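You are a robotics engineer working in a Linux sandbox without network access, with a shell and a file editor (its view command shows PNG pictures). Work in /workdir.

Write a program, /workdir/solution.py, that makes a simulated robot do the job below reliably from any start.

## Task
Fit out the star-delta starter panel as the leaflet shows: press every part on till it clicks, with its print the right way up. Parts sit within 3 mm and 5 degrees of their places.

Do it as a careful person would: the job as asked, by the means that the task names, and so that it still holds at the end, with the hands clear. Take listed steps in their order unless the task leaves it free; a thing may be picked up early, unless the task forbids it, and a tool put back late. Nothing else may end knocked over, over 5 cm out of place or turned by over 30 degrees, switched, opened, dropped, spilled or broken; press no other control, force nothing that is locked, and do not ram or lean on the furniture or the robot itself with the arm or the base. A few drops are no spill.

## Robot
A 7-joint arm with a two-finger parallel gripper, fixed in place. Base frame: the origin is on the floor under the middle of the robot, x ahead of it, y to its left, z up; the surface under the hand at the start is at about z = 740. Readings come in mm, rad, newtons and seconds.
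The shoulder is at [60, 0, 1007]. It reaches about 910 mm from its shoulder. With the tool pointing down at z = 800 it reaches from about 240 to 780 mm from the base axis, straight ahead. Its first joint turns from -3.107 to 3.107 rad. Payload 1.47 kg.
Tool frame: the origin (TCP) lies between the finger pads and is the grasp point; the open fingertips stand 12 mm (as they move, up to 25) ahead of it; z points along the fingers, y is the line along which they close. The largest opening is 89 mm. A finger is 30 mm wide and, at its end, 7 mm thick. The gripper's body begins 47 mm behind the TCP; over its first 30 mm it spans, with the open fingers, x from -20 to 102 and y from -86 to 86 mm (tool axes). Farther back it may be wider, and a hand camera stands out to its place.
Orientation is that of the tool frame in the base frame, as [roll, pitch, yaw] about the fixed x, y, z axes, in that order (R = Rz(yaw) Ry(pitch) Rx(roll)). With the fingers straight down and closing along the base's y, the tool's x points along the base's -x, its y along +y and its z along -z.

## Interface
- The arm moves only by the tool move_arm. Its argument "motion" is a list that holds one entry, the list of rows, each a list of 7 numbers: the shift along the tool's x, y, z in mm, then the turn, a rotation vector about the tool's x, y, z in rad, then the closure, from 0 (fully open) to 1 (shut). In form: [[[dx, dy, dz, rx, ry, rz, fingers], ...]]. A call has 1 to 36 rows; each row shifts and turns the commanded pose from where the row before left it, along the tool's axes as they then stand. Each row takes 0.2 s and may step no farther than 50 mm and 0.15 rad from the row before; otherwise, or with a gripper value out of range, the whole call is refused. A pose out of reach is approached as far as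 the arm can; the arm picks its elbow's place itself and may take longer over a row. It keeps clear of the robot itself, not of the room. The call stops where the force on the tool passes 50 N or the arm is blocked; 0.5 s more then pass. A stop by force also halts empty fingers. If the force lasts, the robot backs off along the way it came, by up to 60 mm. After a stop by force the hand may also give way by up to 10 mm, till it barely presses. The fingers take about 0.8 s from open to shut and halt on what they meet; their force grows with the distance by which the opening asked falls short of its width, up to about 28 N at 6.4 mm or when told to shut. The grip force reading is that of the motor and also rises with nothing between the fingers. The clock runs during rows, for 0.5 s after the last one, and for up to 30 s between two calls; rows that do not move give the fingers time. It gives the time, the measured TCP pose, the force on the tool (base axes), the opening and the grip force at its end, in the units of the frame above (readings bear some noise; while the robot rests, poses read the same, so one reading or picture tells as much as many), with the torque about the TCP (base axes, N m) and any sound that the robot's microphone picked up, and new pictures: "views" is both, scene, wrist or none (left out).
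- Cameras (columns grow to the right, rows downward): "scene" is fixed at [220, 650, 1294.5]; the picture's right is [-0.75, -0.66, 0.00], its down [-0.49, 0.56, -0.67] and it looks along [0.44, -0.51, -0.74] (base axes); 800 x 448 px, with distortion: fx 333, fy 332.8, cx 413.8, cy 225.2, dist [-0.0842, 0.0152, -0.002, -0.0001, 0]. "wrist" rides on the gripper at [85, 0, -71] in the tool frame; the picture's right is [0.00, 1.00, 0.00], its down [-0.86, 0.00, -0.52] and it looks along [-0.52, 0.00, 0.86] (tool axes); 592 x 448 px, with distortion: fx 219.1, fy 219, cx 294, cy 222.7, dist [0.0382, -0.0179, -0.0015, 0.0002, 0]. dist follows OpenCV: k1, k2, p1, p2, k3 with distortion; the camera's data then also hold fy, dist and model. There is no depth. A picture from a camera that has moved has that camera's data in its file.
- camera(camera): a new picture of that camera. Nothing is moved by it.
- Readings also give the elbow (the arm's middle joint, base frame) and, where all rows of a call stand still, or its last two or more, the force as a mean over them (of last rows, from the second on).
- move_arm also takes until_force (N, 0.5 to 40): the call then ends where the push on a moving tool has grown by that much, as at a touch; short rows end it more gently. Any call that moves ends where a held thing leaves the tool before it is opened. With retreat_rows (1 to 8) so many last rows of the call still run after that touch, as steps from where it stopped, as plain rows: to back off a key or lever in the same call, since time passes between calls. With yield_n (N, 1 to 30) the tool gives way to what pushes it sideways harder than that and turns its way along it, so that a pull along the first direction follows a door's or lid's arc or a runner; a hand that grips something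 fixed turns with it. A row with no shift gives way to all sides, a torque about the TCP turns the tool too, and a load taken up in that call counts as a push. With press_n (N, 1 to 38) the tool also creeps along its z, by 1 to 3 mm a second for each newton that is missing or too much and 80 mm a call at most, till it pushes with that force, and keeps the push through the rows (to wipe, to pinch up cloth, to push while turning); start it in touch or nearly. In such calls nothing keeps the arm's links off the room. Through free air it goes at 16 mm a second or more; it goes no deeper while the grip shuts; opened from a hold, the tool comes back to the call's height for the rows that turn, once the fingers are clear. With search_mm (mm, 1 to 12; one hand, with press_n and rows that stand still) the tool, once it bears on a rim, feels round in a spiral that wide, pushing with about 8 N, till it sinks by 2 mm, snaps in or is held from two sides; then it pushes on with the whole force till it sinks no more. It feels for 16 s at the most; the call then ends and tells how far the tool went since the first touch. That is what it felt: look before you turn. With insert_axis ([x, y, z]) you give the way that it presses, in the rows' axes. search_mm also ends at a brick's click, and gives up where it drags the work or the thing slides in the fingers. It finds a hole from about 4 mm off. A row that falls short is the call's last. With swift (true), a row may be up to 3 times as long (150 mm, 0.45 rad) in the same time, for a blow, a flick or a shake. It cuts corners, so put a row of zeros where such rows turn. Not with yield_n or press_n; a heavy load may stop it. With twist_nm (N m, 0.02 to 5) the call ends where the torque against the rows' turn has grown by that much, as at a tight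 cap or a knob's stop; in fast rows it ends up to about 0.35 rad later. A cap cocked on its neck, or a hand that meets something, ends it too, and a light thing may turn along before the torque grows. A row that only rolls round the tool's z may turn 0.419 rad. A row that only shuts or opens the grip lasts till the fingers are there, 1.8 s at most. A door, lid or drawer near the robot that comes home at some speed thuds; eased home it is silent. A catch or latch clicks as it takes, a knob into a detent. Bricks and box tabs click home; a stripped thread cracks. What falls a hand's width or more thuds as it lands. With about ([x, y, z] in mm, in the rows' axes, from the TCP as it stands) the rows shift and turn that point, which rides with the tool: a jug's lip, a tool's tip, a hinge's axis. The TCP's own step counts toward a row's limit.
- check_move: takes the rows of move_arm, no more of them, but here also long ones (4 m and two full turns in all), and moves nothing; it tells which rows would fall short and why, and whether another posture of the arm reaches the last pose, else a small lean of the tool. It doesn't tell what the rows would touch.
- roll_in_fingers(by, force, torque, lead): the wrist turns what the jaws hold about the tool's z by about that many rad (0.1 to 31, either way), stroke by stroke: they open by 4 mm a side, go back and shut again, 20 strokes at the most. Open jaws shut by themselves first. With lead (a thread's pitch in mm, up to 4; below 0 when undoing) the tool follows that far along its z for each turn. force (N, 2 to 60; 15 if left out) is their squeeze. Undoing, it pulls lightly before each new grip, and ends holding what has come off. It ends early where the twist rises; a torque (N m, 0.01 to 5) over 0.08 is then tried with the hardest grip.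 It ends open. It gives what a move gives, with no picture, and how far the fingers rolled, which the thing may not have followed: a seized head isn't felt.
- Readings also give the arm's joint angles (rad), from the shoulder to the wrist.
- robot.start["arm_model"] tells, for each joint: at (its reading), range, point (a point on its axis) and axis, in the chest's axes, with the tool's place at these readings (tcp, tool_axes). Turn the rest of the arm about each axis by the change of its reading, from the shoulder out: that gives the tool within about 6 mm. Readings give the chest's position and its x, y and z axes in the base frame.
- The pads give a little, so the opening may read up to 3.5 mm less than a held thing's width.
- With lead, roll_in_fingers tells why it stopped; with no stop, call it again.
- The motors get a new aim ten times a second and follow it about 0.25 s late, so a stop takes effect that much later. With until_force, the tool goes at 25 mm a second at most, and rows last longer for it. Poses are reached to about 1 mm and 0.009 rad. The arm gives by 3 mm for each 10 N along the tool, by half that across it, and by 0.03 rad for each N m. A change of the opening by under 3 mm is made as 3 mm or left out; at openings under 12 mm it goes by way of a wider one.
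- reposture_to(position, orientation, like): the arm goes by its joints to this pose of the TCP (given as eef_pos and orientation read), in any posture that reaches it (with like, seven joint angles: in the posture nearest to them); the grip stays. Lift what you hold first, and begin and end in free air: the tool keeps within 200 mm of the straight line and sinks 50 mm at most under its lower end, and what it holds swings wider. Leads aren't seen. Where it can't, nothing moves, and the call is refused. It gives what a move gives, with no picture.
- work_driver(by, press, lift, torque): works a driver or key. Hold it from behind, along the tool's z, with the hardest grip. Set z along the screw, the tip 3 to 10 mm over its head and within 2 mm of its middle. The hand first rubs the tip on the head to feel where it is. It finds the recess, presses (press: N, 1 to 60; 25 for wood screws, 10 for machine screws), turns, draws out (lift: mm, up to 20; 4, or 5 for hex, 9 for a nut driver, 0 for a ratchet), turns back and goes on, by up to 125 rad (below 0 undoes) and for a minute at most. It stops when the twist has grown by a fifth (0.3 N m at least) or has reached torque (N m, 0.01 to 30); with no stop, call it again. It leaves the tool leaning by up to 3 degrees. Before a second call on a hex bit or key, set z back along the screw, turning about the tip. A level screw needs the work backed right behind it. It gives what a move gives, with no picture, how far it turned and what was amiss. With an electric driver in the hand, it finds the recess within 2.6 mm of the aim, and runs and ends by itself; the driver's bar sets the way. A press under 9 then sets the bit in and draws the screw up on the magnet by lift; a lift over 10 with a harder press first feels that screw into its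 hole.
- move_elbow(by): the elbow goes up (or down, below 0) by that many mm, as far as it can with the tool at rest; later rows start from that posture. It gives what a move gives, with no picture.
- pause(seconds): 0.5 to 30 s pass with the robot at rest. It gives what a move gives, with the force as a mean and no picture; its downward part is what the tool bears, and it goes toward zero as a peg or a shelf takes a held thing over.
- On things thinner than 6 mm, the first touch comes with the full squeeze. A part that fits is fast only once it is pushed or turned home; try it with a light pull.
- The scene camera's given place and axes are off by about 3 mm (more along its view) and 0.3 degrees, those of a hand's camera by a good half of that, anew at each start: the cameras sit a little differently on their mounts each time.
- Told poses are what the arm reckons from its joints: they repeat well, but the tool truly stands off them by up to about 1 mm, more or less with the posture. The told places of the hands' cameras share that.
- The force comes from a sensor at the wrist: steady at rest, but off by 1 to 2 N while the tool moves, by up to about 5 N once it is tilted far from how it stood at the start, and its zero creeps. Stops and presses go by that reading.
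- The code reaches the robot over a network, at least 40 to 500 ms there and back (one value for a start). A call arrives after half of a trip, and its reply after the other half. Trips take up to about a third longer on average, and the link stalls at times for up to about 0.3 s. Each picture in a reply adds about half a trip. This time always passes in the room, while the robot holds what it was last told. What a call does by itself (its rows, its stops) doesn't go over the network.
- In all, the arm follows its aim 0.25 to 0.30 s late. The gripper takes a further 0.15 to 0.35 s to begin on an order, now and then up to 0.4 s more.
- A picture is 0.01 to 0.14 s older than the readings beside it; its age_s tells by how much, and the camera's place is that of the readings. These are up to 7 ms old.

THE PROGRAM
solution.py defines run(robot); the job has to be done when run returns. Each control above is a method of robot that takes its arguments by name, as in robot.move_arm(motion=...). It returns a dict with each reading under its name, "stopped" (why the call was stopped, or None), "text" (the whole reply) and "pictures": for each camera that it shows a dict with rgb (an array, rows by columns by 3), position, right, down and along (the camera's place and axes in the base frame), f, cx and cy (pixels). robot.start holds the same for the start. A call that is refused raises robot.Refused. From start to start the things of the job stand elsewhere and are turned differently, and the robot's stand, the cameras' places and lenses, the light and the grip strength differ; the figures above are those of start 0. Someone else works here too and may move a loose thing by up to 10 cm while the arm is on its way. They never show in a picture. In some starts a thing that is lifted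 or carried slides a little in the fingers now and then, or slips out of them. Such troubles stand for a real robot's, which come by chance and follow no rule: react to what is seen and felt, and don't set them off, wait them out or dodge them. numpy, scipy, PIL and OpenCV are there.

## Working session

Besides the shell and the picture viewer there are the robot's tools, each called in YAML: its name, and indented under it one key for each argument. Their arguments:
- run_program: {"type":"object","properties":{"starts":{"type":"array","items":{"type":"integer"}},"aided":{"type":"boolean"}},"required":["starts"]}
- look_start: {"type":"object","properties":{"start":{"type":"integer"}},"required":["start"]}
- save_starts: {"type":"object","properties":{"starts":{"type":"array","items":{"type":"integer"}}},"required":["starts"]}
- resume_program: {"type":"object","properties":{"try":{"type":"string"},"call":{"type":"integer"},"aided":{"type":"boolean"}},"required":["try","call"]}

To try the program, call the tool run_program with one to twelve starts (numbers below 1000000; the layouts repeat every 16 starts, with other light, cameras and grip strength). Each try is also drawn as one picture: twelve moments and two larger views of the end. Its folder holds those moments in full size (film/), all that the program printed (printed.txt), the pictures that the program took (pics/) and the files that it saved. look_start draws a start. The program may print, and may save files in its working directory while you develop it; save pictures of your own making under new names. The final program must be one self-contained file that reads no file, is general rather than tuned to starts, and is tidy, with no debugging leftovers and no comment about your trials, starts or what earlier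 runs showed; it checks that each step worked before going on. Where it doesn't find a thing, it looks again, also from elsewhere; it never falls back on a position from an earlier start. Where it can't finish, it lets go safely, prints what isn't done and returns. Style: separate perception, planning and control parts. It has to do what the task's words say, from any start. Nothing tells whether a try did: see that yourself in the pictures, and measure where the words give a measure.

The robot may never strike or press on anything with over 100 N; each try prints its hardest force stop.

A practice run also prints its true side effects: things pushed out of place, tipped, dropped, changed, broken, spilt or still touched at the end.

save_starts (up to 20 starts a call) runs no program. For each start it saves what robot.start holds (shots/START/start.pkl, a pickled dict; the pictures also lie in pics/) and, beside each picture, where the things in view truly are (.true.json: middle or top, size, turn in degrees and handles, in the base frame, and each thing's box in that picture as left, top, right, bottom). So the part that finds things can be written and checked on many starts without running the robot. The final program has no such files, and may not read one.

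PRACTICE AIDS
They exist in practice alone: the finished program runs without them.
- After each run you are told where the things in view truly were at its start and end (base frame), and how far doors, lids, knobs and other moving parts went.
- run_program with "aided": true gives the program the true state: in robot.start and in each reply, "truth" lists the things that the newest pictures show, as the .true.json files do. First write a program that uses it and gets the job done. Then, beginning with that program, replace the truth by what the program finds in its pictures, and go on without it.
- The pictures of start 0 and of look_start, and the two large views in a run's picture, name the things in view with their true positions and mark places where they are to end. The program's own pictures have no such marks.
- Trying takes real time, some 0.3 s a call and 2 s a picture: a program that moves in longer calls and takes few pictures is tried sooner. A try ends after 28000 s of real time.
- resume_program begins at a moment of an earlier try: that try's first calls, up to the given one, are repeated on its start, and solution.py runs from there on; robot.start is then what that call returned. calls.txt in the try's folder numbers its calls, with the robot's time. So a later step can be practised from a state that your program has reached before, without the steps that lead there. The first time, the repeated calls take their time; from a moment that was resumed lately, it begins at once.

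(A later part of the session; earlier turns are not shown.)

```bash
cd /workdir && cat src/40_chain.py src/42_room.py src/44_grasps.py src/46_planner.py src/48_lookouts.py
```

```text
# ======================================================================
# Planning: the arm's kinematics
# ======================================================================

class Chain:
    """The arm's joints. Everything works on stacks of postures."""

    LIMIT_MARGIN = 0.1

    def __init__(self, start):
        model = start["arm_model"]
        chest = pose(np.array(start["chest axes"], float).T, start["chest position"])
        self.zero = np.array(model["at"], float)
        self.low, self.high = np.array(model["range"], float).T
        self.points = carry(chest, np.array(model["point"], float))
        self.axes = unit(np.array(model["axis"], float) @ chest[:3, :3].T)
        tool_axes = Rotation.from_matrix(np.array(model["tool_axes"], float).T).as_matrix()
        self.tool = chest @ pose(tool_axes, model["tcp"])
        self.screws = np.zeros((7, 4, 4))
        for screw, axis, point in zip(self.screws, self.axes, self.points):
            screw[:3, :3] = np.cross(np.eye(3), axis)
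            screw[:3, 3] = np.cross(point, axis)
        self.squares = self.screws @ self.screws

    def place(self, joints):
        """Tool poses, and the joints' points and axes."""
        angles = (joints - self.zero)[..., None, None]
        links = np.eye(4) + np.sin(angles) * self.screws + (1 - np.cos(angles)) * self.squares
        for index in range(1, 7):
            links[:, index] = links[:, index - 1] @ links[:, index]
        turns = links[..., :3, :3]
        points = (turns @ self.points[..., None])[..., 0] + links[..., :3, 3]
        return links[:, 6] @ self.tool, points, (turns @ self.axes[..., None])[..., 0]

    def solve(self, goals, joints, rounds):
        """The postures that the least joint motion leads to, and whether they meet the goals."""
        for index in range(rounds + 1):
            tools, points, axes = self.place(joints)
            twist = goals[:, :3, :3] @ tools[:, :3, :3].transpose(0, 2, 1)
            error = np.hstack([(goals - tools)[:, :3, 3] / 300, Rotation.from_matrix(twist).as_rotvec()])
            met = np.abs(error).max(1) < 1.5e-3
            if met.all() or index == rounds:
                return joints, met
            slopes = np.concatenate([np.cross(axes, tools[:, None, :3, 3] - points) / 300, axes], 2)
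            normal = slopes.transpose(0, 2, 1) @ slopes + 1e-3 * np.eye(6)
            change = (slopes @ np.linalg.solve(normal, error[..., None]))[..., 0]
            change *= np.minimum(1, 0.4 / (np.abs(change).max(1, keepdims=True) + 1e-9))
            joints = np.clip(joints + change, self.low + self.LIMIT_MARGIN, self.high - self.LIMIT_MARGIN)

    def plain_postures(self, goals):
        """Postures with the elbow up, and whether they meet the goals."""
        bearing = bearing_of(goals[:, :3, 3] - 200 * goals[:, :3, 2])
        seeds = np.tile([0, 0.3, 0, 1.6, 0, 1.2, 0.0], (len(goals), 1))
        seeds[:, 0] = bearing
        seeds[:, 6] = np.clip(wrapped(bearing - np.arctan2(-goals[:, 0, 1], goals[:, 1, 1]) - np.pi), -2.9, 2.9)
        return self.solve(goals, seeds, 30)


# ======================================================================
# Planning: clearance
# ======================================================================

AMPLE = 12.0
ROBOT_FOOT = Thing("robot's foot", Shape([box(WHITE, 130, 130, (0, 340))], edge_step=200),
                   shift(*SHOULDER[:2], BENCH_Z), 15)


def box_gaps(offsets, axes, halves, other_axes, other_halves):
    """The gaps between pairs of boxes, by the best separating plane; below zero where they overlap."""
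    crossed = np.cross(axes[:, :, None], other_axes[:, None] + 1e-4).reshape(-1, 9, 3)
    normals = np.concatenate([axes, other_axes, unit(crossed)], 1)
    extent = sum(np.abs(normals @ rows.transpose(0, 2, 1)) @ sizes[..., None]
                 for rows, sizes in ((axes, halves), (other_axes, other_halves)))
    return (np.abs(normals @ offsets[..., None]) - extent).max(1)[:, 0]


class Room:
    """Things to keep clear of, as boxes that are grown by the things' berths."""

    def __init__(self, things):
        self.middles = np.concatenate([carry(thing.pose, thing.shape.boxes.mean(1)) for thing in things])
        self.axes = np.array([thing.pose[:3, :3].T for thing in things for _ in thing.shape.boxes])
        self.halves = np.concatenate([(thing.shape.solid_high - thing.shape.solid_low) / 2 + thing.berth
                                      for thing in things])

    def distances(self, points):
        """From each point to each box."""
        levels = (self.axes @ self.middles[..., None]).ravel()
        local = np.abs(np.float32(points) @ np.float32(self.axes.reshape(-1, 3).T) - np.float32(levels))
        outside = np.maximum(local - np.float32(self.halves.ravel()), 0) ** 2
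        return np.sqrt(outside[..., 0::3] + outside[..., 1::3] + outside[..., 2::3])

    def clearance(self, frames, boxes, enough=AMPLE):
        """For each pose of a body made of boxes: its gap to the room, if less than enough."""
        halves = (boxes[:, 1] - boxes[:, 0]) / 2
        axes = frames[:, :3, :3].transpose(0, 2, 1)
        middles = boxes.mean(1) @ axes + frames[:, None, :3, 3]
        frame, own, other = np.nonzero(self.distances(middles) < enough + np.linalg.norm(halves, axis=1)[:, None])
        gaps = np.full(len(frames), enough, float)
        if len(frame):
            np.minimum.at(gaps, frame, box_gaps(middles[frame, own] - self.middles[other], axes[frame],
                                                halves[own], self.axes[other], self.halves[other]))
        return gaps

    def arm_clearance(self, tools, joint_points):
        """For each posture: the gap from the wrist and the forearm to the room and the bench."""
        elbows, wrists = joint_points[:, 3], joint_points[:, 5]
        balls = np.stack([tools[:, :3, 3] - back * tools[:, :3, 2] for back in (195, 245)]
                         + [wrists + share * (elbows - wrists) for share in np.linspace(0, 1, 6)], 1)
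        radii = np.array([46, 50, 62, 62, 62, 62, 66, 70])
        return (np.minimum(self.distances(balls).min(2), balls[..., 2] - BENCH_Z) - radii).min(1)


def bottoms(frames, boxes):
    """For each pose of a body made of boxes: the height of its lowest corner."""
    ups = frames[:, 2, :3]
    lowest = ups @ boxes.mean(1).T - np.abs(ups) @ (boxes[:, 1] - boxes[:, 0]).T / 2
    return lowest.min(1) + frames[:, 2, 3]


# ======================================================================
# Planning: ways to hold a part
# ======================================================================

FINGER_PLAY = 6.0
WIDEST_HOLD = 81.0
MOST_TILT = np.radians(62)
TIP_CLEARANCE = 2.0
WEIGHT_PER_VOLUME = 1.7e-5
PAD_FRICTION = 40.0


@dataclass
class Grasps:
    """Holds with one width and one direction: tool poses in the part's frame, and how poor each is."""
    frames: np.ndarray
    width: float
    costs: np.ndarray

    @property
    def opening(self):
        return min(self.width + 2 * FINGER_PLAY, FULL_OPENING)

    def only(self, chosen):
        return Grasps(self.frames[chosen], self.width, self.costs[chosen])


def mounting_grasps(part):
    """From straight above, in the middle or with the pads aside to miss a close neighbour."""
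    height = part.tip_height + 0.7 + tip_reach(part.width)
    for heading in (0, np.pi):
        frames = np.array([pointing_down((aside, 0, height), heading) for aside in (0, 8.5, -8.5)])
        yield Grasps(frames, part.width, np.array([0.0, 0.3, 0.3]))


def pad_grasps(shape, axis, rotation):
    """All holds of a shape with the tool so turned in its frame that the fingers close along an axis."""
    step = 2.0
    points, enter, leave = shape.columns(axis, step)
    xs, zs = points @ rotation[:, 0], points @ rotation[:, 2]
    middles = np.arange(xs.min(), xs.max(), step)[:, None]
    tips = np.arange(zs.min() + 6, zs.min() + 54, step)[:, None]
    pad_x, pad_z = np.abs(xs - middles) < PAD_HALF_WIDTH - 1.5, (zs < tips - 1) & (zs > tips - PAD_LENGTH + 3)
    near_x, near_z = np.abs(xs - middles) < PAD_HALF_WIDTH + 3.5, zs < tips + 3.5
    for low, high in np.unique(np.c_[enter, leave], axis=0):
        face = np.float64((enter == low) & (leave == high))
        wider = np.float64((enter < low) | (leave > high))
        count, sum_x, sum_z, squares = ((pad_x * face * term) @ pad_z.T for term in (1, xs, zs, xs ** 2 + zs ** 2))
        across, deep = np.nonzero((count * step ** 2 >= 60) & ((near_x * wider) @ near_z.T == 0))
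        if high - low > WIDEST_HOLD or len(across) == 0:
            continue
        count, sum_x, sum_z, squares = (term[across, deep] for term in (count, sum_x, sum_z, squares))
        touch = np.c_[sum_x, sum_z] / count[:, None]
        spread = np.sqrt(squares / count - (touch ** 2).sum(1))
        lever = np.linalg.norm(touch - shape.centroid @ rotation[:, [0, 2]], axis=1)
        twist = WEIGHT_PER_VOLUME * shape.volumes.sum() * lever / (PAD_FRICTION * spread)
        costs = 2.5 * twist + 8 / np.sqrt(count * step ** 2) + 0.03 * max(0.0, high - low - 70) + 0.4 * (axis == 2)
        frames = np.tile(pose(rotation), (len(costs), 1, 1))
        frames[:, :3, 3] = (middles[across] * rotation[:, 0] + (tips[deep] - tip_reach(high - low)) * rotation[:, 2]
                            + (low + high) / 2 * np.eye(3)[axis])
        yield Grasps(frames, float(high - low), costs)


def moving_grasps(shape, ups):
    """Holds that leave the hand clear of the bench while the shape rests with any of these directions up."""
    ups = np.array(ups)
    for axis in np.flatnonzero(np.abs(ups).max(0) < 0.5):
        closing, first = np.eye(3)[axis], np.eye(3)[axis - 1]
        for angle, side in itertools.product(np.radians(np.arange(0, 360, 10)), (1, -1)):
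            ahead = turn(closing * angle)[:3, :3] @ first
            tilts = np.arccos(np.clip(-ups @ ahead, -1, 1))
            if tilts.max() > MOST_TILT:
                continue
            rotation = np.column_stack([np.cross(side * closing, ahead), side * closing, ahead])
            for grasps in pad_grasps(shape, axis, rotation):
                rests = [resting(shape, facing_up(up), (0, 0)) for up in ups]
                heights = [bottoms(rest @ grasps.frames, hand_boxes(grasps.width)) for rest in rests]
                grasps.costs += 0.3 * ((tilts / MOST_TILT) ** 4).sum()
                grasps = thinned(grasps.only(np.min(heights, 0) > BENCH_Z + TIP_CLEARANCE))
                if len(grasps.costs):
                    yield grasps


def skewed(families, shape, up, angle):
    """The holds turned about the upward direction, so that the pads take the shape by two corners."""
    for grasps in families:
        frames = shift(*2 * up) @ turned_about(grasps.frames, shape.middle, up * angle)
        closing = frames[0, :3, 1]
        span = shape.corners @ closing
        frames[:, :3, 3] += np.outer((span.min() + span.max()) / 2 - frames[:, :3, 3] @ closing, closing)
        if np.ptp(span) < WIDEST_HOLD:
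            yield Grasps(frames, round(float(np.ptp(span)), 1), grasps.costs)


def facing_up(direction):
    """The shortest turn that brings a direction upward."""
    return Rotation.align_vectors([Z], [direction])[0].as_matrix()


def thinned(grasps, spacing=6.0):
    """The best hold of each small cell."""
    order = np.argsort(grasps.costs)
    _, firsts = np.unique(np.floor(grasps.frames[order, :3, 3] / spacing), axis=0, return_index=True)
    return grasps.only(order[firsts])


# ======================================================================
# Planning: where to take a part, where to put it, and the way there
# ======================================================================

HOVER = 85.0
LONGEST_STRETCH = 644.0
JOINT_MARGINS = np.array([0.2, 0.15, 0.2, 0.12, 0.2, 0.15, 0.2])
TRAVEL_CLEARANCE = 20.0
WORKING_RADII = (290.0, 660.0)
# The directions of a part that may end upward when it is put down, best first.
RESTS = ([Z], [X, -X], [Y, -Y, -Z])
# Detours: by how much the hand rises first, and how far it is then drawn in toward the robot.
DETOURS = ((0, 0), (30, 0), (60, 0), (100, 0), (150, 0), (100, 0.35), (100, 0.7), (150, 1))


@dataclass
class Hold:
    """A part, the tool's pose in its frame, and its direction that is to be up when it is put down."""
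    part: Part
    frame: np.ndarray
    width: float
    opening: float
    up: np.ndarray = None
    keep_off: np.ndarray = None
    mounts: bool = False

    @property
    def square(self):
        """Whether the pads lie flat on two faces."""
        return np.abs(self.frame[:3, 1]).max() > 0.99

    @property
    def for_mounting(self):
        """Whether the fingers come from the part's top, as they have to for pressing it on."""
        return (self.frame[2, 2] < -np.cos(0.1) and abs(self.frame[1, 1]) > 0.9
                and abs(self.width - self.part.width) < 1
                and abs(self.frame[2, 3] - tip_reach(self.width) - self.part.tip_height) < 6)

    @property
    def boxes(self):
        """The hand with the part in it, in the tool frame."""
        corners = np.array([carry(inverse(self.frame), mesh(*corners.T)) for corners in self.part.shape.boxes])
        return np.concatenate([hand_boxes(self.width), np.stack([corners.min(1), corners.max(1)], 1)])


def crowding(gaps):
    return np.where(gaps < 0, np.inf, 0.9 * (1 - np.maximum(gaps, 0) / AMPLE) ** 2)


class Planner:
    def __init__(self, chain, scene):
        self.chain, self.scene = chain, scene
        self.failures = []

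    def room(self, without=None):
        return Room([ROBOT_FOOT, *self.scene.obstacles(without)])

    def future(self, without):
        """The other parts as they will stand on the panel."""
        return [Thing(part.name, part.shape, part.place) for part in self.scene.parts
                if part is not without and part.host is self.scene.panel]

    def shun(self, tool):
        """Notes a tool pose at which something went wrong, so that others are preferred."""
        self.failures.append(tool)

    def strain(self, tools, room):
        """How awkward it is for the arm to come straight down to each pose; endless where it can't."""
        above, met = self.chain.plain_postures(raised(tools, HOVER))
        joints, also_met = self.chain.solve(tools, above, 10)
        costs, able = np.zeros(len(tools)), met & also_met & (np.abs(joints - above).max(1) < 0.7)
        for postures in (above, joints):
            places, points, _ = self.chain.place(postures)
            margin = (np.minimum(postures - self.chain.low, self.chain.high - postures) - JOINT_MARGINS).min(1)
            stretch = np.linalg.norm(points[:, 5] - SHOULDER, axis=1)
            gaps = room.arm_clearance(places, points)
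            able &= (margin > 0) & (stretch < LONGEST_STRETCH) & (gaps > 5)
            costs += (0.4 * np.maximum(0.5 - margin, 0) + np.maximum(stretch - 610, 0) / 120
                      + np.maximum(35 - gaps, 0) / 100 + 0.1 * np.abs(postures[:, 2]))
        for failure in self.failures:
            costs += ((np.linalg.norm((tools - failure)[:, :3, 3], axis=1) < 30)
                      & ((tools * failure)[:, :3, :3].sum((1, 2)) > 2.8))
        return np.where(able, costs, np.inf)

    @staticmethod
    def hand_costs(tools, hold, room):
        """How crowded the hand is at each pose, both open and shut."""
        return crowding(np.minimum(*(room.clearance(tools, hand_boxes(gap)) for gap in (hold.width, hold.opening))))

    def picks(self, part, place, families, room):
        """The best hold of each family that the arm can take on the part at a place, as (cost, hold), best first."""
        itself = Room([Thing("", part.shape, place, 0)])
        found = []
        for grasps in families:
            tools = place @ grasps.frames
            costs = grasps.costs + self.hand_costs(tools, grasps, room)
            costs[itself.clearance(tools, hand_boxes(grasps.opening), 3) < 1.5] = np.inf
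            costs[bottoms(tools, hand_boxes(grasps.width)) < BENCH_Z + 1] = np.inf
            if np.isfinite(costs.min()):
                found.append((costs.min(), Hold(part, grasps.frames[costs.argmin()], grasps.width, grasps.opening)))
        if not found:
            return []
        strains = self.strain(np.array([place @ hold.frame for _, hold in found]), room)
        return sorted(((cost + strain, hold) for (cost, hold), strain in zip(found, strains) if np.isfinite(strain)),
                      key=lambda pick: pick[0])

    def seat_grasps(self, part, room):
        """The mounting holds, with the costs that they have at the part's seat."""
        for grasps in mounting_grasps(part):
            tools = part.place @ grasps.frames
            gaps = np.minimum(*(room.clearance(tools, hand_boxes(gap)) for gap in (grasps.width, grasps.opening)))
            grasps.costs += 0.2 * crowding(gaps) + self.strain(tools, room)
            yield grasps

    def next_picks(self, part, place, room):
        """The picks that get on with a part at a place: to mount it if it stands, else to stand it up."""
        if place[2, 2] > 0.98:
            return self.picks(part, place, self.seat_grasps(part, room), room)
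        return self.picks(part, place, moving_grasps(part.shape, [place[2, :3], Z]), room)

    def free_spots(self, near, room, count=24):
        """Roomy places on the bench, those near a point first."""
        bench = self.scene.bench
        points = carry(bench.pose, mesh(*(spaced(60 - half, half - 60, 20) for half in bench.shape.most[:2]), (5,)))
        points = points[(radius_of(points) > WORKING_RADII[0]) & (radius_of(points) < WORKING_RADII[1])]
        merit = np.minimum(room.distances(points).min(1), 85) - 0.04 * np.linalg.norm(points - near, axis=1)
        spots = []
        while len(spots) < count and np.isfinite(merit.max()):
            spots.append(points[merit.argmax()])
            merit[np.linalg.norm(points - spots[-1], axis=1) < 35] = -np.inf
        return spots

    def put(self, hold):
        """The cost of the best place to put a held part down, and that place.

        A part that is moved out of its turn keeps off a point, and off the room that the other parts will need.
        """
        part, rotation = hold.part, facing_up(hold.up)
        room = self.room(without=part)
        spots = self.free_spots(part.middle, room)
        if hold.keep_off is not None:
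            room = Room([ROBOT_FOOT, *self.scene.obstacles(part), *self.future(part)])
            spots = [spot for spot in self.free_spots(part.middle, room, 40)
                     if np.linalg.norm(spot - hold.keep_off) > 140]
        turns = [turn(Z * angle)[:3, :3] @ rotation for angle in np.radians(np.arange(0, 360, 22.5))]
        places = np.array([resting(part.shape, each, spot) for spot in spots for each in turns]).reshape(-1, 4, 4)
        tools = places @ hold.frame
        way = np.linalg.norm(places[:, :3, 3] - part.middle, axis=1)
        way += np.linalg.norm(places[:, :3, 3] - self.scene.panel.pose[:3, 3], axis=1)
        costs = (self.hand_costs(tools, hold, room) + way / 1500
                 + crowding((room.clearance(places, part.shape.boxes, 3 * AMPLE + 4) - 4) / 3))
        costs[bottoms(tools, hand_boxes(hold.width)) < BENCH_Z - 1] = np.inf
        order = np.argsort(costs)[:min(80, np.isfinite(costs).sum())]
        if len(order) == 0:
            return np.inf, None
        costs = costs[order] + self.strain(tools[order], room)
        for index in np.argsort(costs)[:min(8, np.isfinite(costs).sum())]:
            if hold.up[2] < -0.5 or self.next_picks(part, places[order[index]], room):
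                return costs[index], places[order[index]]
        return np.inf, None

    def hold_to_move(self, part, keep_off=None):
        """A hold by which the part can be stood up, or else be brought to a better place."""
        room, now = self.room(without=part), part.pose[2, :3]
        same = np.round(now) if np.abs(now).max() > 0.98 else None
        tiers = [[(up, moving_grasps(part.shape, [now, up])) for up in ups] for ups in RESTS]
        if same is not None:
            tiers.append([(same, skewed(moving_grasps(part.shape, [now]), part.shape, now, angle))
                          for angle in (0.3, -0.3)])
        for tier in tiers:
            plans = []
            for up, families in tier:
                for cost, hold in self.picks(part, part.pose, families, room):
                    if len(plans) >= 3 or plans and cost + 0.4 > min(total for total, _ in plans):
                        break
                    hold.up, hold.keep_off = up, keep_off
                    put_cost, place = self.put(hold)
                    if place is not None:
                        plans.append((cost + put_cost, hold))
            if plans:
                return min(plans, key=lambda plan: plan[0])[1]
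        return None

    def next_hold(self, part):
        """The hold that gets on with a part: to mount it, to move it, or to move a neighbour out of its way."""
        for _, hold in self.next_picks(part, part.pose, self.room(without=part)) if part.upright else []:
            hold.up, hold.mounts = Z, True
            return hold
        neighbours = sorted((other for other in self.scene.loose if other is not part),
                            key=lambda other: np.linalg.norm(other.middle - part.middle))
        holds = itertools.chain([self.hold_to_move(part)],
                                (self.hold_to_move(other, part.middle) for other in neighbours[:3]))
        return next((hold for hold in holds if hold is not None), None)

    def would_be_cut_off(self, part):
        """Whether the hand could no longer get at a part once the panel is full."""
        room = Room([ROBOT_FOOT, self.scene.panel, *self.future(part)])
        return not (self.next_picks(part, part.pose, room)
                    or self.picks(part, part.pose, moving_grasps(part.shape, [part.pose[2, :3]]), room))

    def is_clear(self, hold):
        tool = (hold.part.pose @ hold.frame)[None]
        return (np.isfinite(self.hand_costs(tool, hold, self.room(without=hold.part))[0])
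                and bottoms(tool, hand_boxes(hold.width))[0] > BENCH_Z + 0.5)

    def route(self, joints, goal, boxes, room):
        """Tool poses that lead from a posture to a goal, and the posture to be taken there."""
        end, met = self.chain.plain_postures(goal[None])
        if not met[0]:
            return None
        ends = np.array([joints, end[0]])
        tools = self.chain.place(ends)[0]
        hubs = np.array([[0, -0.25, 0, 1.75, 0, 1.6, 0.0]] * 2)
        hubs[:, 0], hubs[:, 6] = bearing_of(tools[:, :3, 3]), ends[:, 6]
        options = []
        for lift, share in DETOURS:
            tops = self.chain.solve(raised(tools, lift), ends, 12)[0]
            inner = tops + share * (hubs - tops)
            places, points, _ = self.chain.place(self._postures([tops[0], *inner, tops[1]], 0.5))
            gap = min(room.clearance(places, boxes, TRAVEL_CLEARANCE).min(), room.arm_clearance(places, points).min(),
                      bottoms(places, boxes).min() - BENCH_Z)
            options.append((gap, [ends[0], tops[0], *inner, tops[1], ends[1]]))
            if gap >= TRAVEL_CLEARANCE:
                break
        gap, knots = max(options, key=lambda option: option[0])
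        return ([*self.chain.place(self._postures(knots, 1))[0][1:-1], goal], end[0]) if gap > 0 else None

    def _postures(self, knots, rows):
        """Postures on straight lines through the knots, about so many rows of motion apart."""
        fine = np.concatenate([np.linspace(*pair, 16) for pair in itertools.pairwise(knots)])
        tools = self.chain.place(fine)[0]
        steps = [max(np.linalg.norm((first - second)[:3, 3]) / 40, turn_angle(first, second) / 0.125)
                 for first, second in itertools.pairwise(tools)]
        lengths = np.r_[0, np.cumsum(steps)]
        marks = np.linspace(0, lengths[-1], int(lengths[-1] / rows) + 2)
        return np.column_stack([np.interp(marks, lengths, column) for column in fine.T])


# ======================================================================
# Planning: where to look from
# ======================================================================

def survey_poses(round_index, side):
    """Two arcs of tool poses high over the bench, begun on the left (1) or right (-1). Each round differs."""
    bearings = side * np.radians(np.arange(90, -91, -30) + (0, 15, -12)[round_index % 3])
    inner, outer = (((400, 0.0), (560, 0.49)), ((320, -0.1), (620, 0.55)), ((450, -0.2), (520, 0.7)))[round_index % 3]
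    return [pointing_down((SHOULDER[0] + radius * np.cos(bearing), radius * np.sin(bearing), BENCH_Z + 300),
                          bearing, tilt)
            for (radius, tilt), arc in ((inner, bearings), (outer, bearings[::-1])) for bearing in arc]


def panel_lookouts(panel):
    """Tool poses over the panel, turned both ways as for mounting."""
    return [panel.pose @ pointing_down((x, y, 170), heading)
            for heading, places in ((0, ((-70, -50), (50, 30))), (np.pi, ((70, -50), (-50, 30)))) for x, y in places]


def lookouts(point):
    """Tool poses from which the camera sees the bench round a point, from three sides."""
    bearing = bearing_of(point)
    radius = np.clip(radius_of(point), 330, 620)
    middle = (SHOULDER[0] + radius * np.cos(bearing), radius * np.sin(bearing), BENCH_Z + 230)
    return [pointing_down(middle, bearing + side, tilt) for side, tilt in ((-1.3, 0.1), (0, 0.3), (1.3, 0.1))]
```

```bash
cd /workdir && cat src/60_arm.py src/70_fitter.py dev/tail.py dev/env.py dev/build.sh dev/sub.py
```

```text
# ======================================================================
# Control: the arm
# ======================================================================

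ROWS_PER_CALL = 36


class Arm:
    """The robot, commanded by tool poses in the base frame."""

    def __init__(self, robot):
        self.robot = robot
        self.opening = FULL_OPENING
        self.clicks = 0
        self._read(robot.start)
        self.aim = self.tool

    def _read(self, reply):
        self.reply = reply
        self.tool = pose(Rotation.from_euler("xyz", reply["orientation"]).as_matrix(), reply["eef_pos"])
        self.joints = np.array(reply["joint angles"], float)
        self.gap = float(reply["finger_gap"])
        sounds = [line for line in reply.get("text", "").splitlines() if line.startswith("heard")]
        self.clicks += any(word in line for line in sounds for word in ("snap", "click"))

    def _row(self, start, end):
        step = inverse(start) @ end
        return [*map(float, step[:3, 3]), *map(float, turn_vector(step)), 1 - self.opening / FULL_OPENING]

    def move(self, goals, step=48.0, rest=0, views=None, **options):
        """Goes straight from pose to pose, then rests for some rows. Tells whether it got to the last pose."""
        poses = [self.aim]
        for goal in goals:
            poses += between(poses[-1], goal, step, 0.145)
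        poses += poses[-1:] * rest
        rows = [self._row(*pair) for pair in itertools.pairwise(poses)]
        for first in range(0, len(rows), ROWS_PER_CALL):
            last = min(first + ROWS_PER_CALL, len(rows))
            if views and last == len(rows):
                options["views"] = views
            self._read(self.robot.move_arm(motion=[rows[first:last]], **options))
            self.aim = poses[last]
            if self.reply["stopped"] or "out of reach" in self.reply["text"]:
                self.aim = self.tool
                return False
        if rest >= 2:
            self.aim = blend(self.aim, self.tool, 1.0 if "press_n" in options else 0.4)
        return True

    def set_opening(self, opening):
        self.opening = float(opening)
        self.move([], rest=1)

    def swing(self, goal, joints):
        """Goes by the joints to a pose and posture. Tells whether it got there."""
        orientation = Rotation.from_matrix(goal[:3, :3]).as_euler("xyz")
        try:
            self._read(self.robot.reposture_to(position=goal[:3, 3].tolist(), orientation=orientation.tolist(),
                                               like=joints.tolist()))
        except self.robot.Refused:
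            return False
        self.aim = self.tool
        return not self.reply["stopped"]

    def picture(self):
        """The hand camera's picture with the arm at rest."""
        if "wrist" not in self.reply.get("pictures", {}):
            self.move([], rest=1, views="wrist")
        return self.reply["pictures"]["wrist"]


# ======================================================================
# Control: the job
# ======================================================================

MOVES_PER_PART = 12
LOW_HOVER = 18.0


class Mishap(Exception):
    """A step did not go as planned."""


class Fitter:
    def __init__(self, robot):
        self.arm = Arm(robot)
        self.scene = Scene()
        self.planner = Planner(Chain(robot.start), self.scene)
        self.hold = None

    # ---- looking

    def look(self):
        picture = self.arm.picture()
        return self.scene.view(picture, self.arm.tool, self.arm.gap)

    def look_from(self, tools):
        views = []
        for tool in tools:
            try:
                self.travel(tool)
            except Mishap:
                continue
            views.append(self.look())
        return views

    def survey(self, round_index):
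        return self.look_from(survey_poses(round_index, 1 if self.arm.tool[1, 3] > 0 else -1))

    def take_stock(self):
        """Finds the panel and the parts. Tells whether the panel was found."""
        for round_index in range(3):
            views = self.survey(round_index)
            if self.scene.find_fixtures(views):
                close = self.look_from(panel_lookouts(self.scene.panel))
                self.scene.calibrate(views_of(self.scene.panel.pose[:3, 3], views) + close, views + close)
                self.scene.find_lost(views + close)
                return True
        return False

    def search(self, wanted):
        """Looks for lost parts where they were last seen, and for the wanted one all over the bench."""
        for part in self.scene.lost:
            if part.pose is None and part.last_seen is not None:
                self.scene.find_lost(self.look_from(lookouts(part.last_seen)))
                part.last_seen = None
        for round_index in (1, 2, 0):
            if wanted.pose is None:
                self.scene.find_lost(self.survey(round_index))

    # ---- moving

    def travel(self, goal):
        """Brings the tool to a pose through free air, and takes a picture there."""
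        arm, hold = self.arm, self.hold
        boxes = hold.boxes if hold else np.concatenate([hand_boxes(arm.opening), hand_boxes(round(arm.gap))])
        route = self.planner.route(arm.joints, goal, boxes, self.planner.room(without=hold and hold.part))
        if route is None:
            raise Mishap("no free way")
        poses, joints = route
        arrived = arm.move(poses, rest=2, views="wrist")
        self.check_hold()
        if arm.reply["stopped"]:
            raise Mishap("the arm was stopped")
        if (not arrived or np.abs(arm.joints - joints).max() > 0.35) and not arm.swing(goal, joints) and not arrived:
            raise Mishap("out of reach")
        self.check_hold()

    def rise(self, height):
        self.arm.move([raised(self.arm.aim, height)], step=30)
        self.check_hold()

    def lower(self, goal, force, step=5.0):
        """Goes gently to a pose, till the tool meets a force. Gives the height by which it stayed above the pose."""
        self.arm.move([goal], step=step, rest=1, until_force=force)
        self.check_hold()
        return self.arm.tool[2, 3] - goal[2, 3]

    def check_hold(self):
        if self.hold and self.arm.gap < 0.55 * self.hold.width:
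            part, self.hold = self.hold.part, None
            part.pose = self.arm.tool @ shift(z=20)
            part.forget()
            raise Mishap(f"the {part.name} slipped out")

    def let_go(self):
        hold, self.hold = self.hold, None
        self.arm.set_opening(hold.opening)

    # ---- handling

    def pick(self, part):
        """Takes the part, or one that is in its way. Tells whether the hold is one for mounting."""
        hold = self.planner.next_hold(part)
        if hold is None:
            self.scene.review(self.look_from(lookouts(part.middle)[1:2])[0], part.middle)
            raise Mishap(f"no way to take the {part.name}")
        self.take(hold)

    def take(self, hold):
        arm, part = self.arm, hold.part
        planned = part.pose @ hold.frame
        arm.opening = hold.opening
        try:
            self.travel(raised(planned, HOVER))
        except Mishap:
            self.planner.shun(planned)
            raise
        view, lost = self.look(), len(self.scene.lost)
        self.scene.review(view, part.middle)
        if len(self.scene.lost) > lost:
            raise Mishap("something has been moved")
        part.print_votes = 0.0
        if hold.mounts:
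            self.read_print(hold, view)
        tool = part.pose @ hold.frame
        if np.linalg.norm((tool - planned)[:3, 3]) > 12 or turn_angle(tool, planned) > 0.2 \
                or not self.planner.is_clear(hold):
            raise Mishap(f"the {part.name} lies otherwise than it seemed")
        arm.move([raised(tool, HOVER - 20)])
        if self.lower(tool, 8) < 2.5:
            arm.set_opening(0)
            if abs(arm.gap - hold.width) < (3.5 if hold.square else 0.3 * hold.width):
                self.hold = hold
                self.rise(40)
                return
            arm.set_opening(hold.opening)
        self.planner.shun(tool)
        self.rise(HOVER)
        raise Mishap(f"the fingers missed the {part.name}")

    def read_print(self, hold, view):
        """Adds what a picture tells of the print. Tells whether the part is the other way round than thought."""
        part = hold.part
        part.print_votes += print_score(part, part.pose, view)
        if part.print_votes >= 0:
            return False
        part.pose, hold.frame, part.print_votes = part.pose @ HALF_TURN, HALF_TURN @ hold.frame, -part.print_votes
        return True

    def measure_hold(self):
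        """Takes a picture and finds in it how the part sits in the fingers."""
        view, hold = self.look(), self.hold
        if hold.square:
            hold.frame, _ = self.scene.in_hand(view, hold.part, hold.frame)
        hold.part.pose = view.tool @ inverse(hold.frame)
        return view

    def set_down(self):
        hold = self.hold
        _, place = self.planner.put(hold)
        if place is None:
            raise Mishap(f"no room for the {hold.part.name}")
        try:
            self.travel(raised(place @ hold.frame, 45))
            self.measure_hold()
            tool = place @ hold.frame
            self.arm.move([raised(tool, 25)])
            if self.lower(raised(tool, 6), 5) > 3 or self.lower(raised(tool, -4), 2.5, 1.5) > 9:
                self.rise(60)
                raise Mishap(f"something is under the {hold.part.name}")
        except Mishap:
            self.planner.shun(place @ hold.frame)
            raise
        hold.part.pose = place
        self.let_go()
        self.rise(60)

    def line_up(self):
        """Looks at the held part and its seat together, and gives the tool's pose at the seat."""
        view = self.measure_hold()
        part = self.hold.part
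        turned = self.read_print(self.hold, view)
        return self.scene.host_as_seen(view, part) @ part.seat @ self.hold.frame, turned

    def insert(self):
        arm, hold, part = self.arm, self.hold, self.hold.part
        self.travel(raised(part.place @ hold.frame, HOVER - 15))
        tool, turned = self.line_up()
        if turned:
            return
        for attempt in range(4):
            if not hold.for_mounting:
                break
            arm.move([raised(tool, HOVER - 25)])
            arm.move([raised(tool, LOW_HOVER)], step=5, rest=2, until_force=6, views="wrist")
            self.check_hold()
            tool, turned = self.line_up()
            if turned:
                self.rise(HOVER)
                return
            arm.move([raised(tool, LOW_HOVER - 4)], rest=2)
            if self.press_home(tool, search=attempt >= 2):
                part.pose, part.mounted, part.berth = part.place, True, 0.3
                self.let_go()
                self.rise(HOVER)
                return
            arm.move([raised(tool, LOW_HOVER)], step=8)
            self.check_hold()
        self.rise(HOVER)
        hold.mounts = False

    def press_home(self, tool, search):
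        """Presses the held part down to its seat. Tells whether it clicked."""
        arm, clicks = self.arm, self.arm.clicks
        self.lower(raised(tool, -3), 4, 2.5)
        for force in (14, 26, 38, 38):
            if arm.clicks > clicks:
                return True
            options = {"search_mm": 3} if search and force == 14 else {}
            arm.move([], rest=6, press_n=force, **options)
            self.check_hold()
            if arm.tool[2, 3] - tool[2, 3] > 6:
                break
        return arm.clicks > clicks

    # ---- the steps

    def step(self, part):
        """Does one thing toward mounting a part."""
        if self.hold is None:
            self.search(part)
            if part.pose is not None:
                self.pick(part)
        if self.hold and self.hold.mounts:
            self.insert()
        elif self.hold:
            self.set_down()

    def fit_out(self):
        if not self.take_stock():
            return
        for part in self.scene.loose:
            if self.planner.would_be_cut_off(part) and (hold := self.planner.hold_to_move(part, part.middle)):
                try:
                    self.take(hold)
                    self.set_down()
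                except Mishap as mishap:
                    print(mishap)
        for part in self.scene.parts:
            for _ in range(MOVES_PER_PART):
                if part.mounted:
                    break
                try:
                    self.step(part)
                except Mishap as mishap:
                    print(mishap)
        self.survey(0)


def run(robot):
    fitter = Fitter(robot)
    fitter.fit_out()
    missing = [part.name for part in fitter.scene.parts if not part.mounted]
    print("Not mounted: " + ", ".join(missing) if missing else "All parts are mounted.")


# ---------------- DEV TAIL (logging only) ----------------
import pickle as _pk, time as _tm, traceback as _tb, builtins as _bi, os as _os
np.set_printoptions(precision=2,suppress=True,linewidth=200)
class _G: f=None; n=0; t=0; ev=[]; T0=0
def _log(*a): _bi.print(f'#{_G.n} {_G.t:.0f}s',*a,file=_G.f,flush=True)
def print(*a):
    _log('PRINT',*a)
    if str(a[0]).startswith(('All','Not')): _bi.print(*a)
def _six(T): return np.r_[T[:3,3],np.degrees(turn_vector(T))]
class _Rob:
    def __init__(s,r):
        s.r=r; s.start=r.start; s.Refused=r.Refused; s.out=open('replies.pkl','wb'); _pk.dump(('start',{},r.start),s.out)
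    def __getattr__(s,name):
        def call(**k):
            try: r=getattr(s.r,name)(**k)
            except s.r.Refused as e: _log('REFUSED',name,e); _pk.dump((name,k,str(e)),s.out); s.out.flush(); raise
            _G.n+=1; _G.t=r.get('time_s',_G.t); q=dict(r); q['n']=_G.n; q['pictures']={c:{a:b for a,b in p.items() if a!='rgb'} for c,p in r.get('pictures',{}).items()}
            _pk.dump((name,k,q),s.out); s.out.flush()
            keys=('time_s','eef_pos','orientation','ft_force','mean force','moment','finger_gap','grasp_force','joint angles','elbow','chest','joints allow','picture','wrist','scene')
            ex=[l[:110] for l in r['text'].split('\n') if l and not l.startswith(keys)]
            _log('   ',name[:4],len(k.get('motion',[[]])[0]),{a:b for a,b in k.items() if a in('until_force','press_n','search_mm')} or '',r.get('eef_pos'),'F',r.get('ft_force'),'g',r.get('finger_gap'),*ex)
            return r
        return call
def _wrap(cls,name,before=None,after=None):
    f=getattr(cls,name)
    def g(s,*a,**k):
        b=before(s,*a,**k) if before else None; r=f(s,*a,**k)
        if after: after(s,b,r,*a,**k)
        return r
    setattr(cls,name,g)
_tilt=lambda T:int(round(np.degrees(np.arccos(np.clip(-T[2,2],-1,1)))))
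def _ev(*a): _G.ev.append((_G.n,*a)); _pk.dump(_G.ev,open('events.pkl','wb'))
_wrap(Fitter,'take',lambda s,h:_log('TAKE',h.part.name,'MOUNT' if h.mounts else f'up{h.up}','w',h.width,'axis',np.abs(h.frame[:3,1]).argmax(),'tilt',_tilt(h.part.pose@h.frame),'at',h.part.middle.round()))
_wrap(Fitter,'set_down',lambda s:_log('SETDOWN',s.hold.part.name))
_wrap(Fitter,'insert',lambda s:_log('INSERT',s.hold.part.name))
_wrap(Fitter,'press_home',None,lambda s,b,r,tool,*a,**k:(_log('PRESSED',r,'off',(inverse(s.scene.panel.pose)[:3,:3]@(s.arm.tool-tool)[:3,3])),_ev('pressed',r,tool,s.arm.tool)))
_wrap(Fitter,'take_stock',None,lambda s,b,r:(_log('STOCK mount',_six(s.scene.mount),'panel',_six(s.scene.panel.pose),'lost',[p.name for p in s.scene.lost]),_ev('stock',s.scene.mount,s.scene.panel.pose,[p.pose for p in s.scene.parts])))
_wrap(Scene,'find_lost',lambda s,v:list(s.lost),lambda s,b,r,v:len(b)<9 and _log('FIND',[(p.name,None if p.pose is None else (p.middle.round().tolist(),p.pose[2,:3].round(1).tolist())) for p in b]))
def _rv(s,b,r,view,point):
    o=[]
    for p,T in b:
        if p.pose is None: o.append(p.name+' GONE')
        elif p.pose is not T and (np.linalg.norm(carry(T,p.shape.middle)-point)<1 or np.linalg.norm((p.pose-T)[:3,3])>3): o.append(f'{p.name} d{(p.middle-carry(T,p.shape.middle)).round(1)} {np.degrees(turn_angle(T,p.pose)):.1f}deg')
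    _log('REVIEW',*o); _ev('review',point,[p.pose for p in s.parts])
_wrap(Scene,'review',lambda s,v,p:[(q,q.pose) for q in s.loose],_rv)
_wrap(Scene,'in_hand',None,lambda s,b,r,view,part,grip:(_log('INHAND',_six(grip.T[:3,:3].T@np.eye(3,4)[:3]) if 0 else _six(inverse(r[0])@grip),'share %.2f'%r[1]),_ev('inhand',s.parts.index(part),grip,r[0])))
_wrap(Scene,'host_as_seen',None,lambda s,b,r,view,part:(_log('HOST',_six(inverse(part.place)@r@part.seat)),_ev('host',s.parts.index(part),r)))
_ps=print_score
def print_score(part,frame,view):
    r=_ps(part,frame,view)
    if part.print_height: _log('INK',part.name,round(r,2)); _ev('ink',part.name,frame,r)
    return r
_run=run
def run(robot):
    _G.f=open('log.txt','w'); _G.T0=_tm.time()
    try: _run(_Rob(robot))
    except Exception: _log(_tb.format_exc()); _bi.print(_tb.format_exc()[-600:])
    _log('END real %.0f cpu %.0f'%(_tm.time()-_G.T0,_tm.process_time()))
import glob,pickle,time,sys
for _f in sorted(glob.glob('/workdir/src/*.py')): exec(compile(open(_f).read(),_f,'exec'))
exec(open('/workdir/dev/data.py').read())
np.set_printoptions(precision=2,suppress=True,linewidth=170)
def toolof(r): return pose(Rotation.from_euler('xyz',r['orientation']).as_matrix(),r['eef_pos'])
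def mkviews(L,mount=np.eye(4)):
    out=[];g=np.ones(3)
    for r in L: out.append(View(r['pictures']['wrist'],toolof(r),r['finger_gap'],mount,g)); g=out[-1].gain
    return out
def draw(v,things,k=1,mask=False):
    im=np.clip(255*(v.rgb*v.gain/255)**.8,0,255).astype(np.uint8)[...,::-1].copy()
    if mask: im[v.blind,2]=160
    im=cv2.resize(im,None,fx=k,fy=k,interpolation=cv2.INTER_CUBIC)
    for t in things:
        p,o=outline(t.shape,t.pose,v)
        for q in (v.project(p)+.5)*k-.5: cv2.circle(im,(int(q[0]*8),int(q[1]*8)),5,(255,0,255),-1,cv2.LINE_AA,3)
    return im
def grid(ims,n):
    ims=list(ims)+[ims[0]*0]*(-len(ims)%n); return np.vstack([np.hstack(ims[i:i+n]) for i in range(0,len(ims),n)])
def crop(v,t,n=230,show=True):
    c=carry(t.pose,t.shape.middle); u=v.project(c); s=t.shape.radius*v.lens[0,0]/max(v.distances(c),20)*1.25; k=n/(2*s)
    M=np.array([[k,0,n/2-k*u[0]],[0,k,n/2-k*u[1]]]); im=cv2.warpAffine(np.clip(255*(v.rgb*v.gain/255)**.8,0,255).astype(np.uint8)[...,::-1],M,(n,n),flags=cv2.INTER_CUBIC)
    if show:
        for q in v.project(outline(t.shape,t.pose,v)[0])@M[:,:2].T+M[:,2]: cv2.circle(im,(int(q[0]*8),int(q[1]*8)),7,(255,0,255),-1,cv2.LINE_AA,3)
    return im
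class TT:
    def __init__(s,shape,pose): s.shape=shape; s.pose=pose
#!/bin/sh
# build.sh -> dev build (with logging tail); build.sh final -> clean file
cd /workdir
if [ "$1" = final ]; then cat src/*.py > solution.py; else cat src/*.py dev/tail.py > solution.py; fi
python -c "import ast;ast.parse(open('/workdir/solution.py').read())"; wc -l solution.py
def sub(f,a,b,n=1):
    f='/workdir/src/'+[x for x in __import__('os').listdir('/workdir/src') if x.startswith(f)][0]
    s=open(f).read(); assert a in s,(f,a); open(f,'w').write(s.replace(a,b,n))
```

```bash
cd /workdir && ls runs/009_start0 | head -20; grep -n "stops so far" runs/009_start0/log.txt | head -2 | cut -c1-300; grep -n -i "stop" runs/009_start0/log.txt | grep -v "end stop" | grep -v "stops so far" | cut -c1-260 | head -20; cat runs/009_start0/printed.txt | head -30
```

```text
calls.txt
events.pkl
film
film.png
log.txt
pics
printed.txt
replies.pkl
solution.py
315:#235 528s     move 6 {'press_n': 38} [477.7, -92.4, 792.7] F [-4.8, 2.8, 2.4] g 36.1 heard: snap stops so far: 1, the hardest at 82 N stopped in row 6: the force on the tool passed its limit at 82 N (the readings are from after the stop); the c
317:#236 530s     move 1  [477.6, -92.2, 792.8] F [0.4, 0.4, 0.4] g 48.0 stops so far: 1, the hardest at 82 N
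48:#43 109s     move 8 {'until_force': 2.5} [415.7, -349.8, 770.2] F [0.4, 0.0, 0.3] g 58.1 stopped in row 6: the force on the tool changed by as much as was asked; the commanded pose now lies on the ro
69:#57 143s     move 8 {'until_force': 4} [477.3, -5.3, 807.7] F [0.1, 0.0, 0.2] g 40.0 stopped in row 7: the force on the tool changed by as much as was asked; the commanded pose now lies on the ro
87:#70 171s     move 8 {'until_force': 2.5} [291.8, -411.0, 770.9] F [-0.2, 0.6, 0.1] g 58.1 stopped in row 4: the force on the tool changed by as much as was asked; the commanded pose now lies on the ro
108:#84 200s     move 8 {'until_force': 4} [477.8, -33.9, 807.9] F [-0.1, -0.1, 0.2] g 40.0 stopped in row 7: the force on the tool changed by as much as was asked; the commanded pose now lies on the ro
129:#100 233s     move 8 {'until_force': 2.5} [345.5, 368.9, 768.8] F [0.1, 0.1, 0.0] g 58.1 stopped in row 5: the force on the tool changed by as much as was asked; the commanded pose now lies on the ro
150:#114 260s     move 8 {'until_force': 4} [477.8, -54.8, 807.6] F [-0.2, -0.2, 0.7] g 40.0 stopped in row 7: the force on the tool changed by as much as was asked; the commanded pose now lies on the ro
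170:#129 295s     move 8 {'until_force': 2.5} [624.5, -221.0, 762.7] F [-0.1, 0.5, -0.2] g 58.1 stopped in row 6: the force on the tool changed by as much as was asked; the commanded pose now lies on the ro
187:#142 322s     move 8 {'until_force': 2.5} [677.1, -186.9, 768.7] F [0.2, 0.2, 0.1] g 58.1 stopped in row 7: the force on the tool changed by as much as was asked; the commanded pose now lies on the ro
210:#158 360s     move 8 {'until_force': 4} [477.6, -73.1, 807.9] F [0.1, 0.7, 0.2] g 40.0 stopped in row 7: the force on the tool changed by as much as was asked; the commanded pose now lies on the ro
232:#175 397s     move 8 {'until_force': 2.5} [321.5, 511.1, 780.1] F [0.3, 0.4, 0.7] g 36.1 stopped in row 6: the force on the tool changed by as much as was asked; the commanded pose now lies on the ro
253:#189 425s     move 8 {'until_force': 4} [477.3, 20.6, 794.4] F [0.1, 0.1, 0.7] g 36.1 stopped in row 7: the force on the tool changed by as much as was asked; the commanded pose now lies on the ro
274:#205 459s     move 8 {'until_force': 2.5} [279.6, -296.1, 771.8] F [0.0, 0.6, 0.7] g 36.3 stopped in row 7: the force on the tool changed by as much as was asked; the commanded pose now lies on the ro
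289:#216 484s     move 8 {'until_force': 2.5} [259.9, -302.1, 780.5] F [0.2, 0.3, 0.6] g 36.1 stopped in row 6: the force on the tool changed by as much as was asked; the commanded pose now lies on the ro
311:#231 520s     move 8 {'until_force': 4} [477.7, -92.4, 796.5] F [0.1, 0.3, 0.1] g 36.1 stopped in row 6: the force on the tool changed by as much as was asked; the commanded pose now lies on the ro
Not mounted: plug-in relay
```

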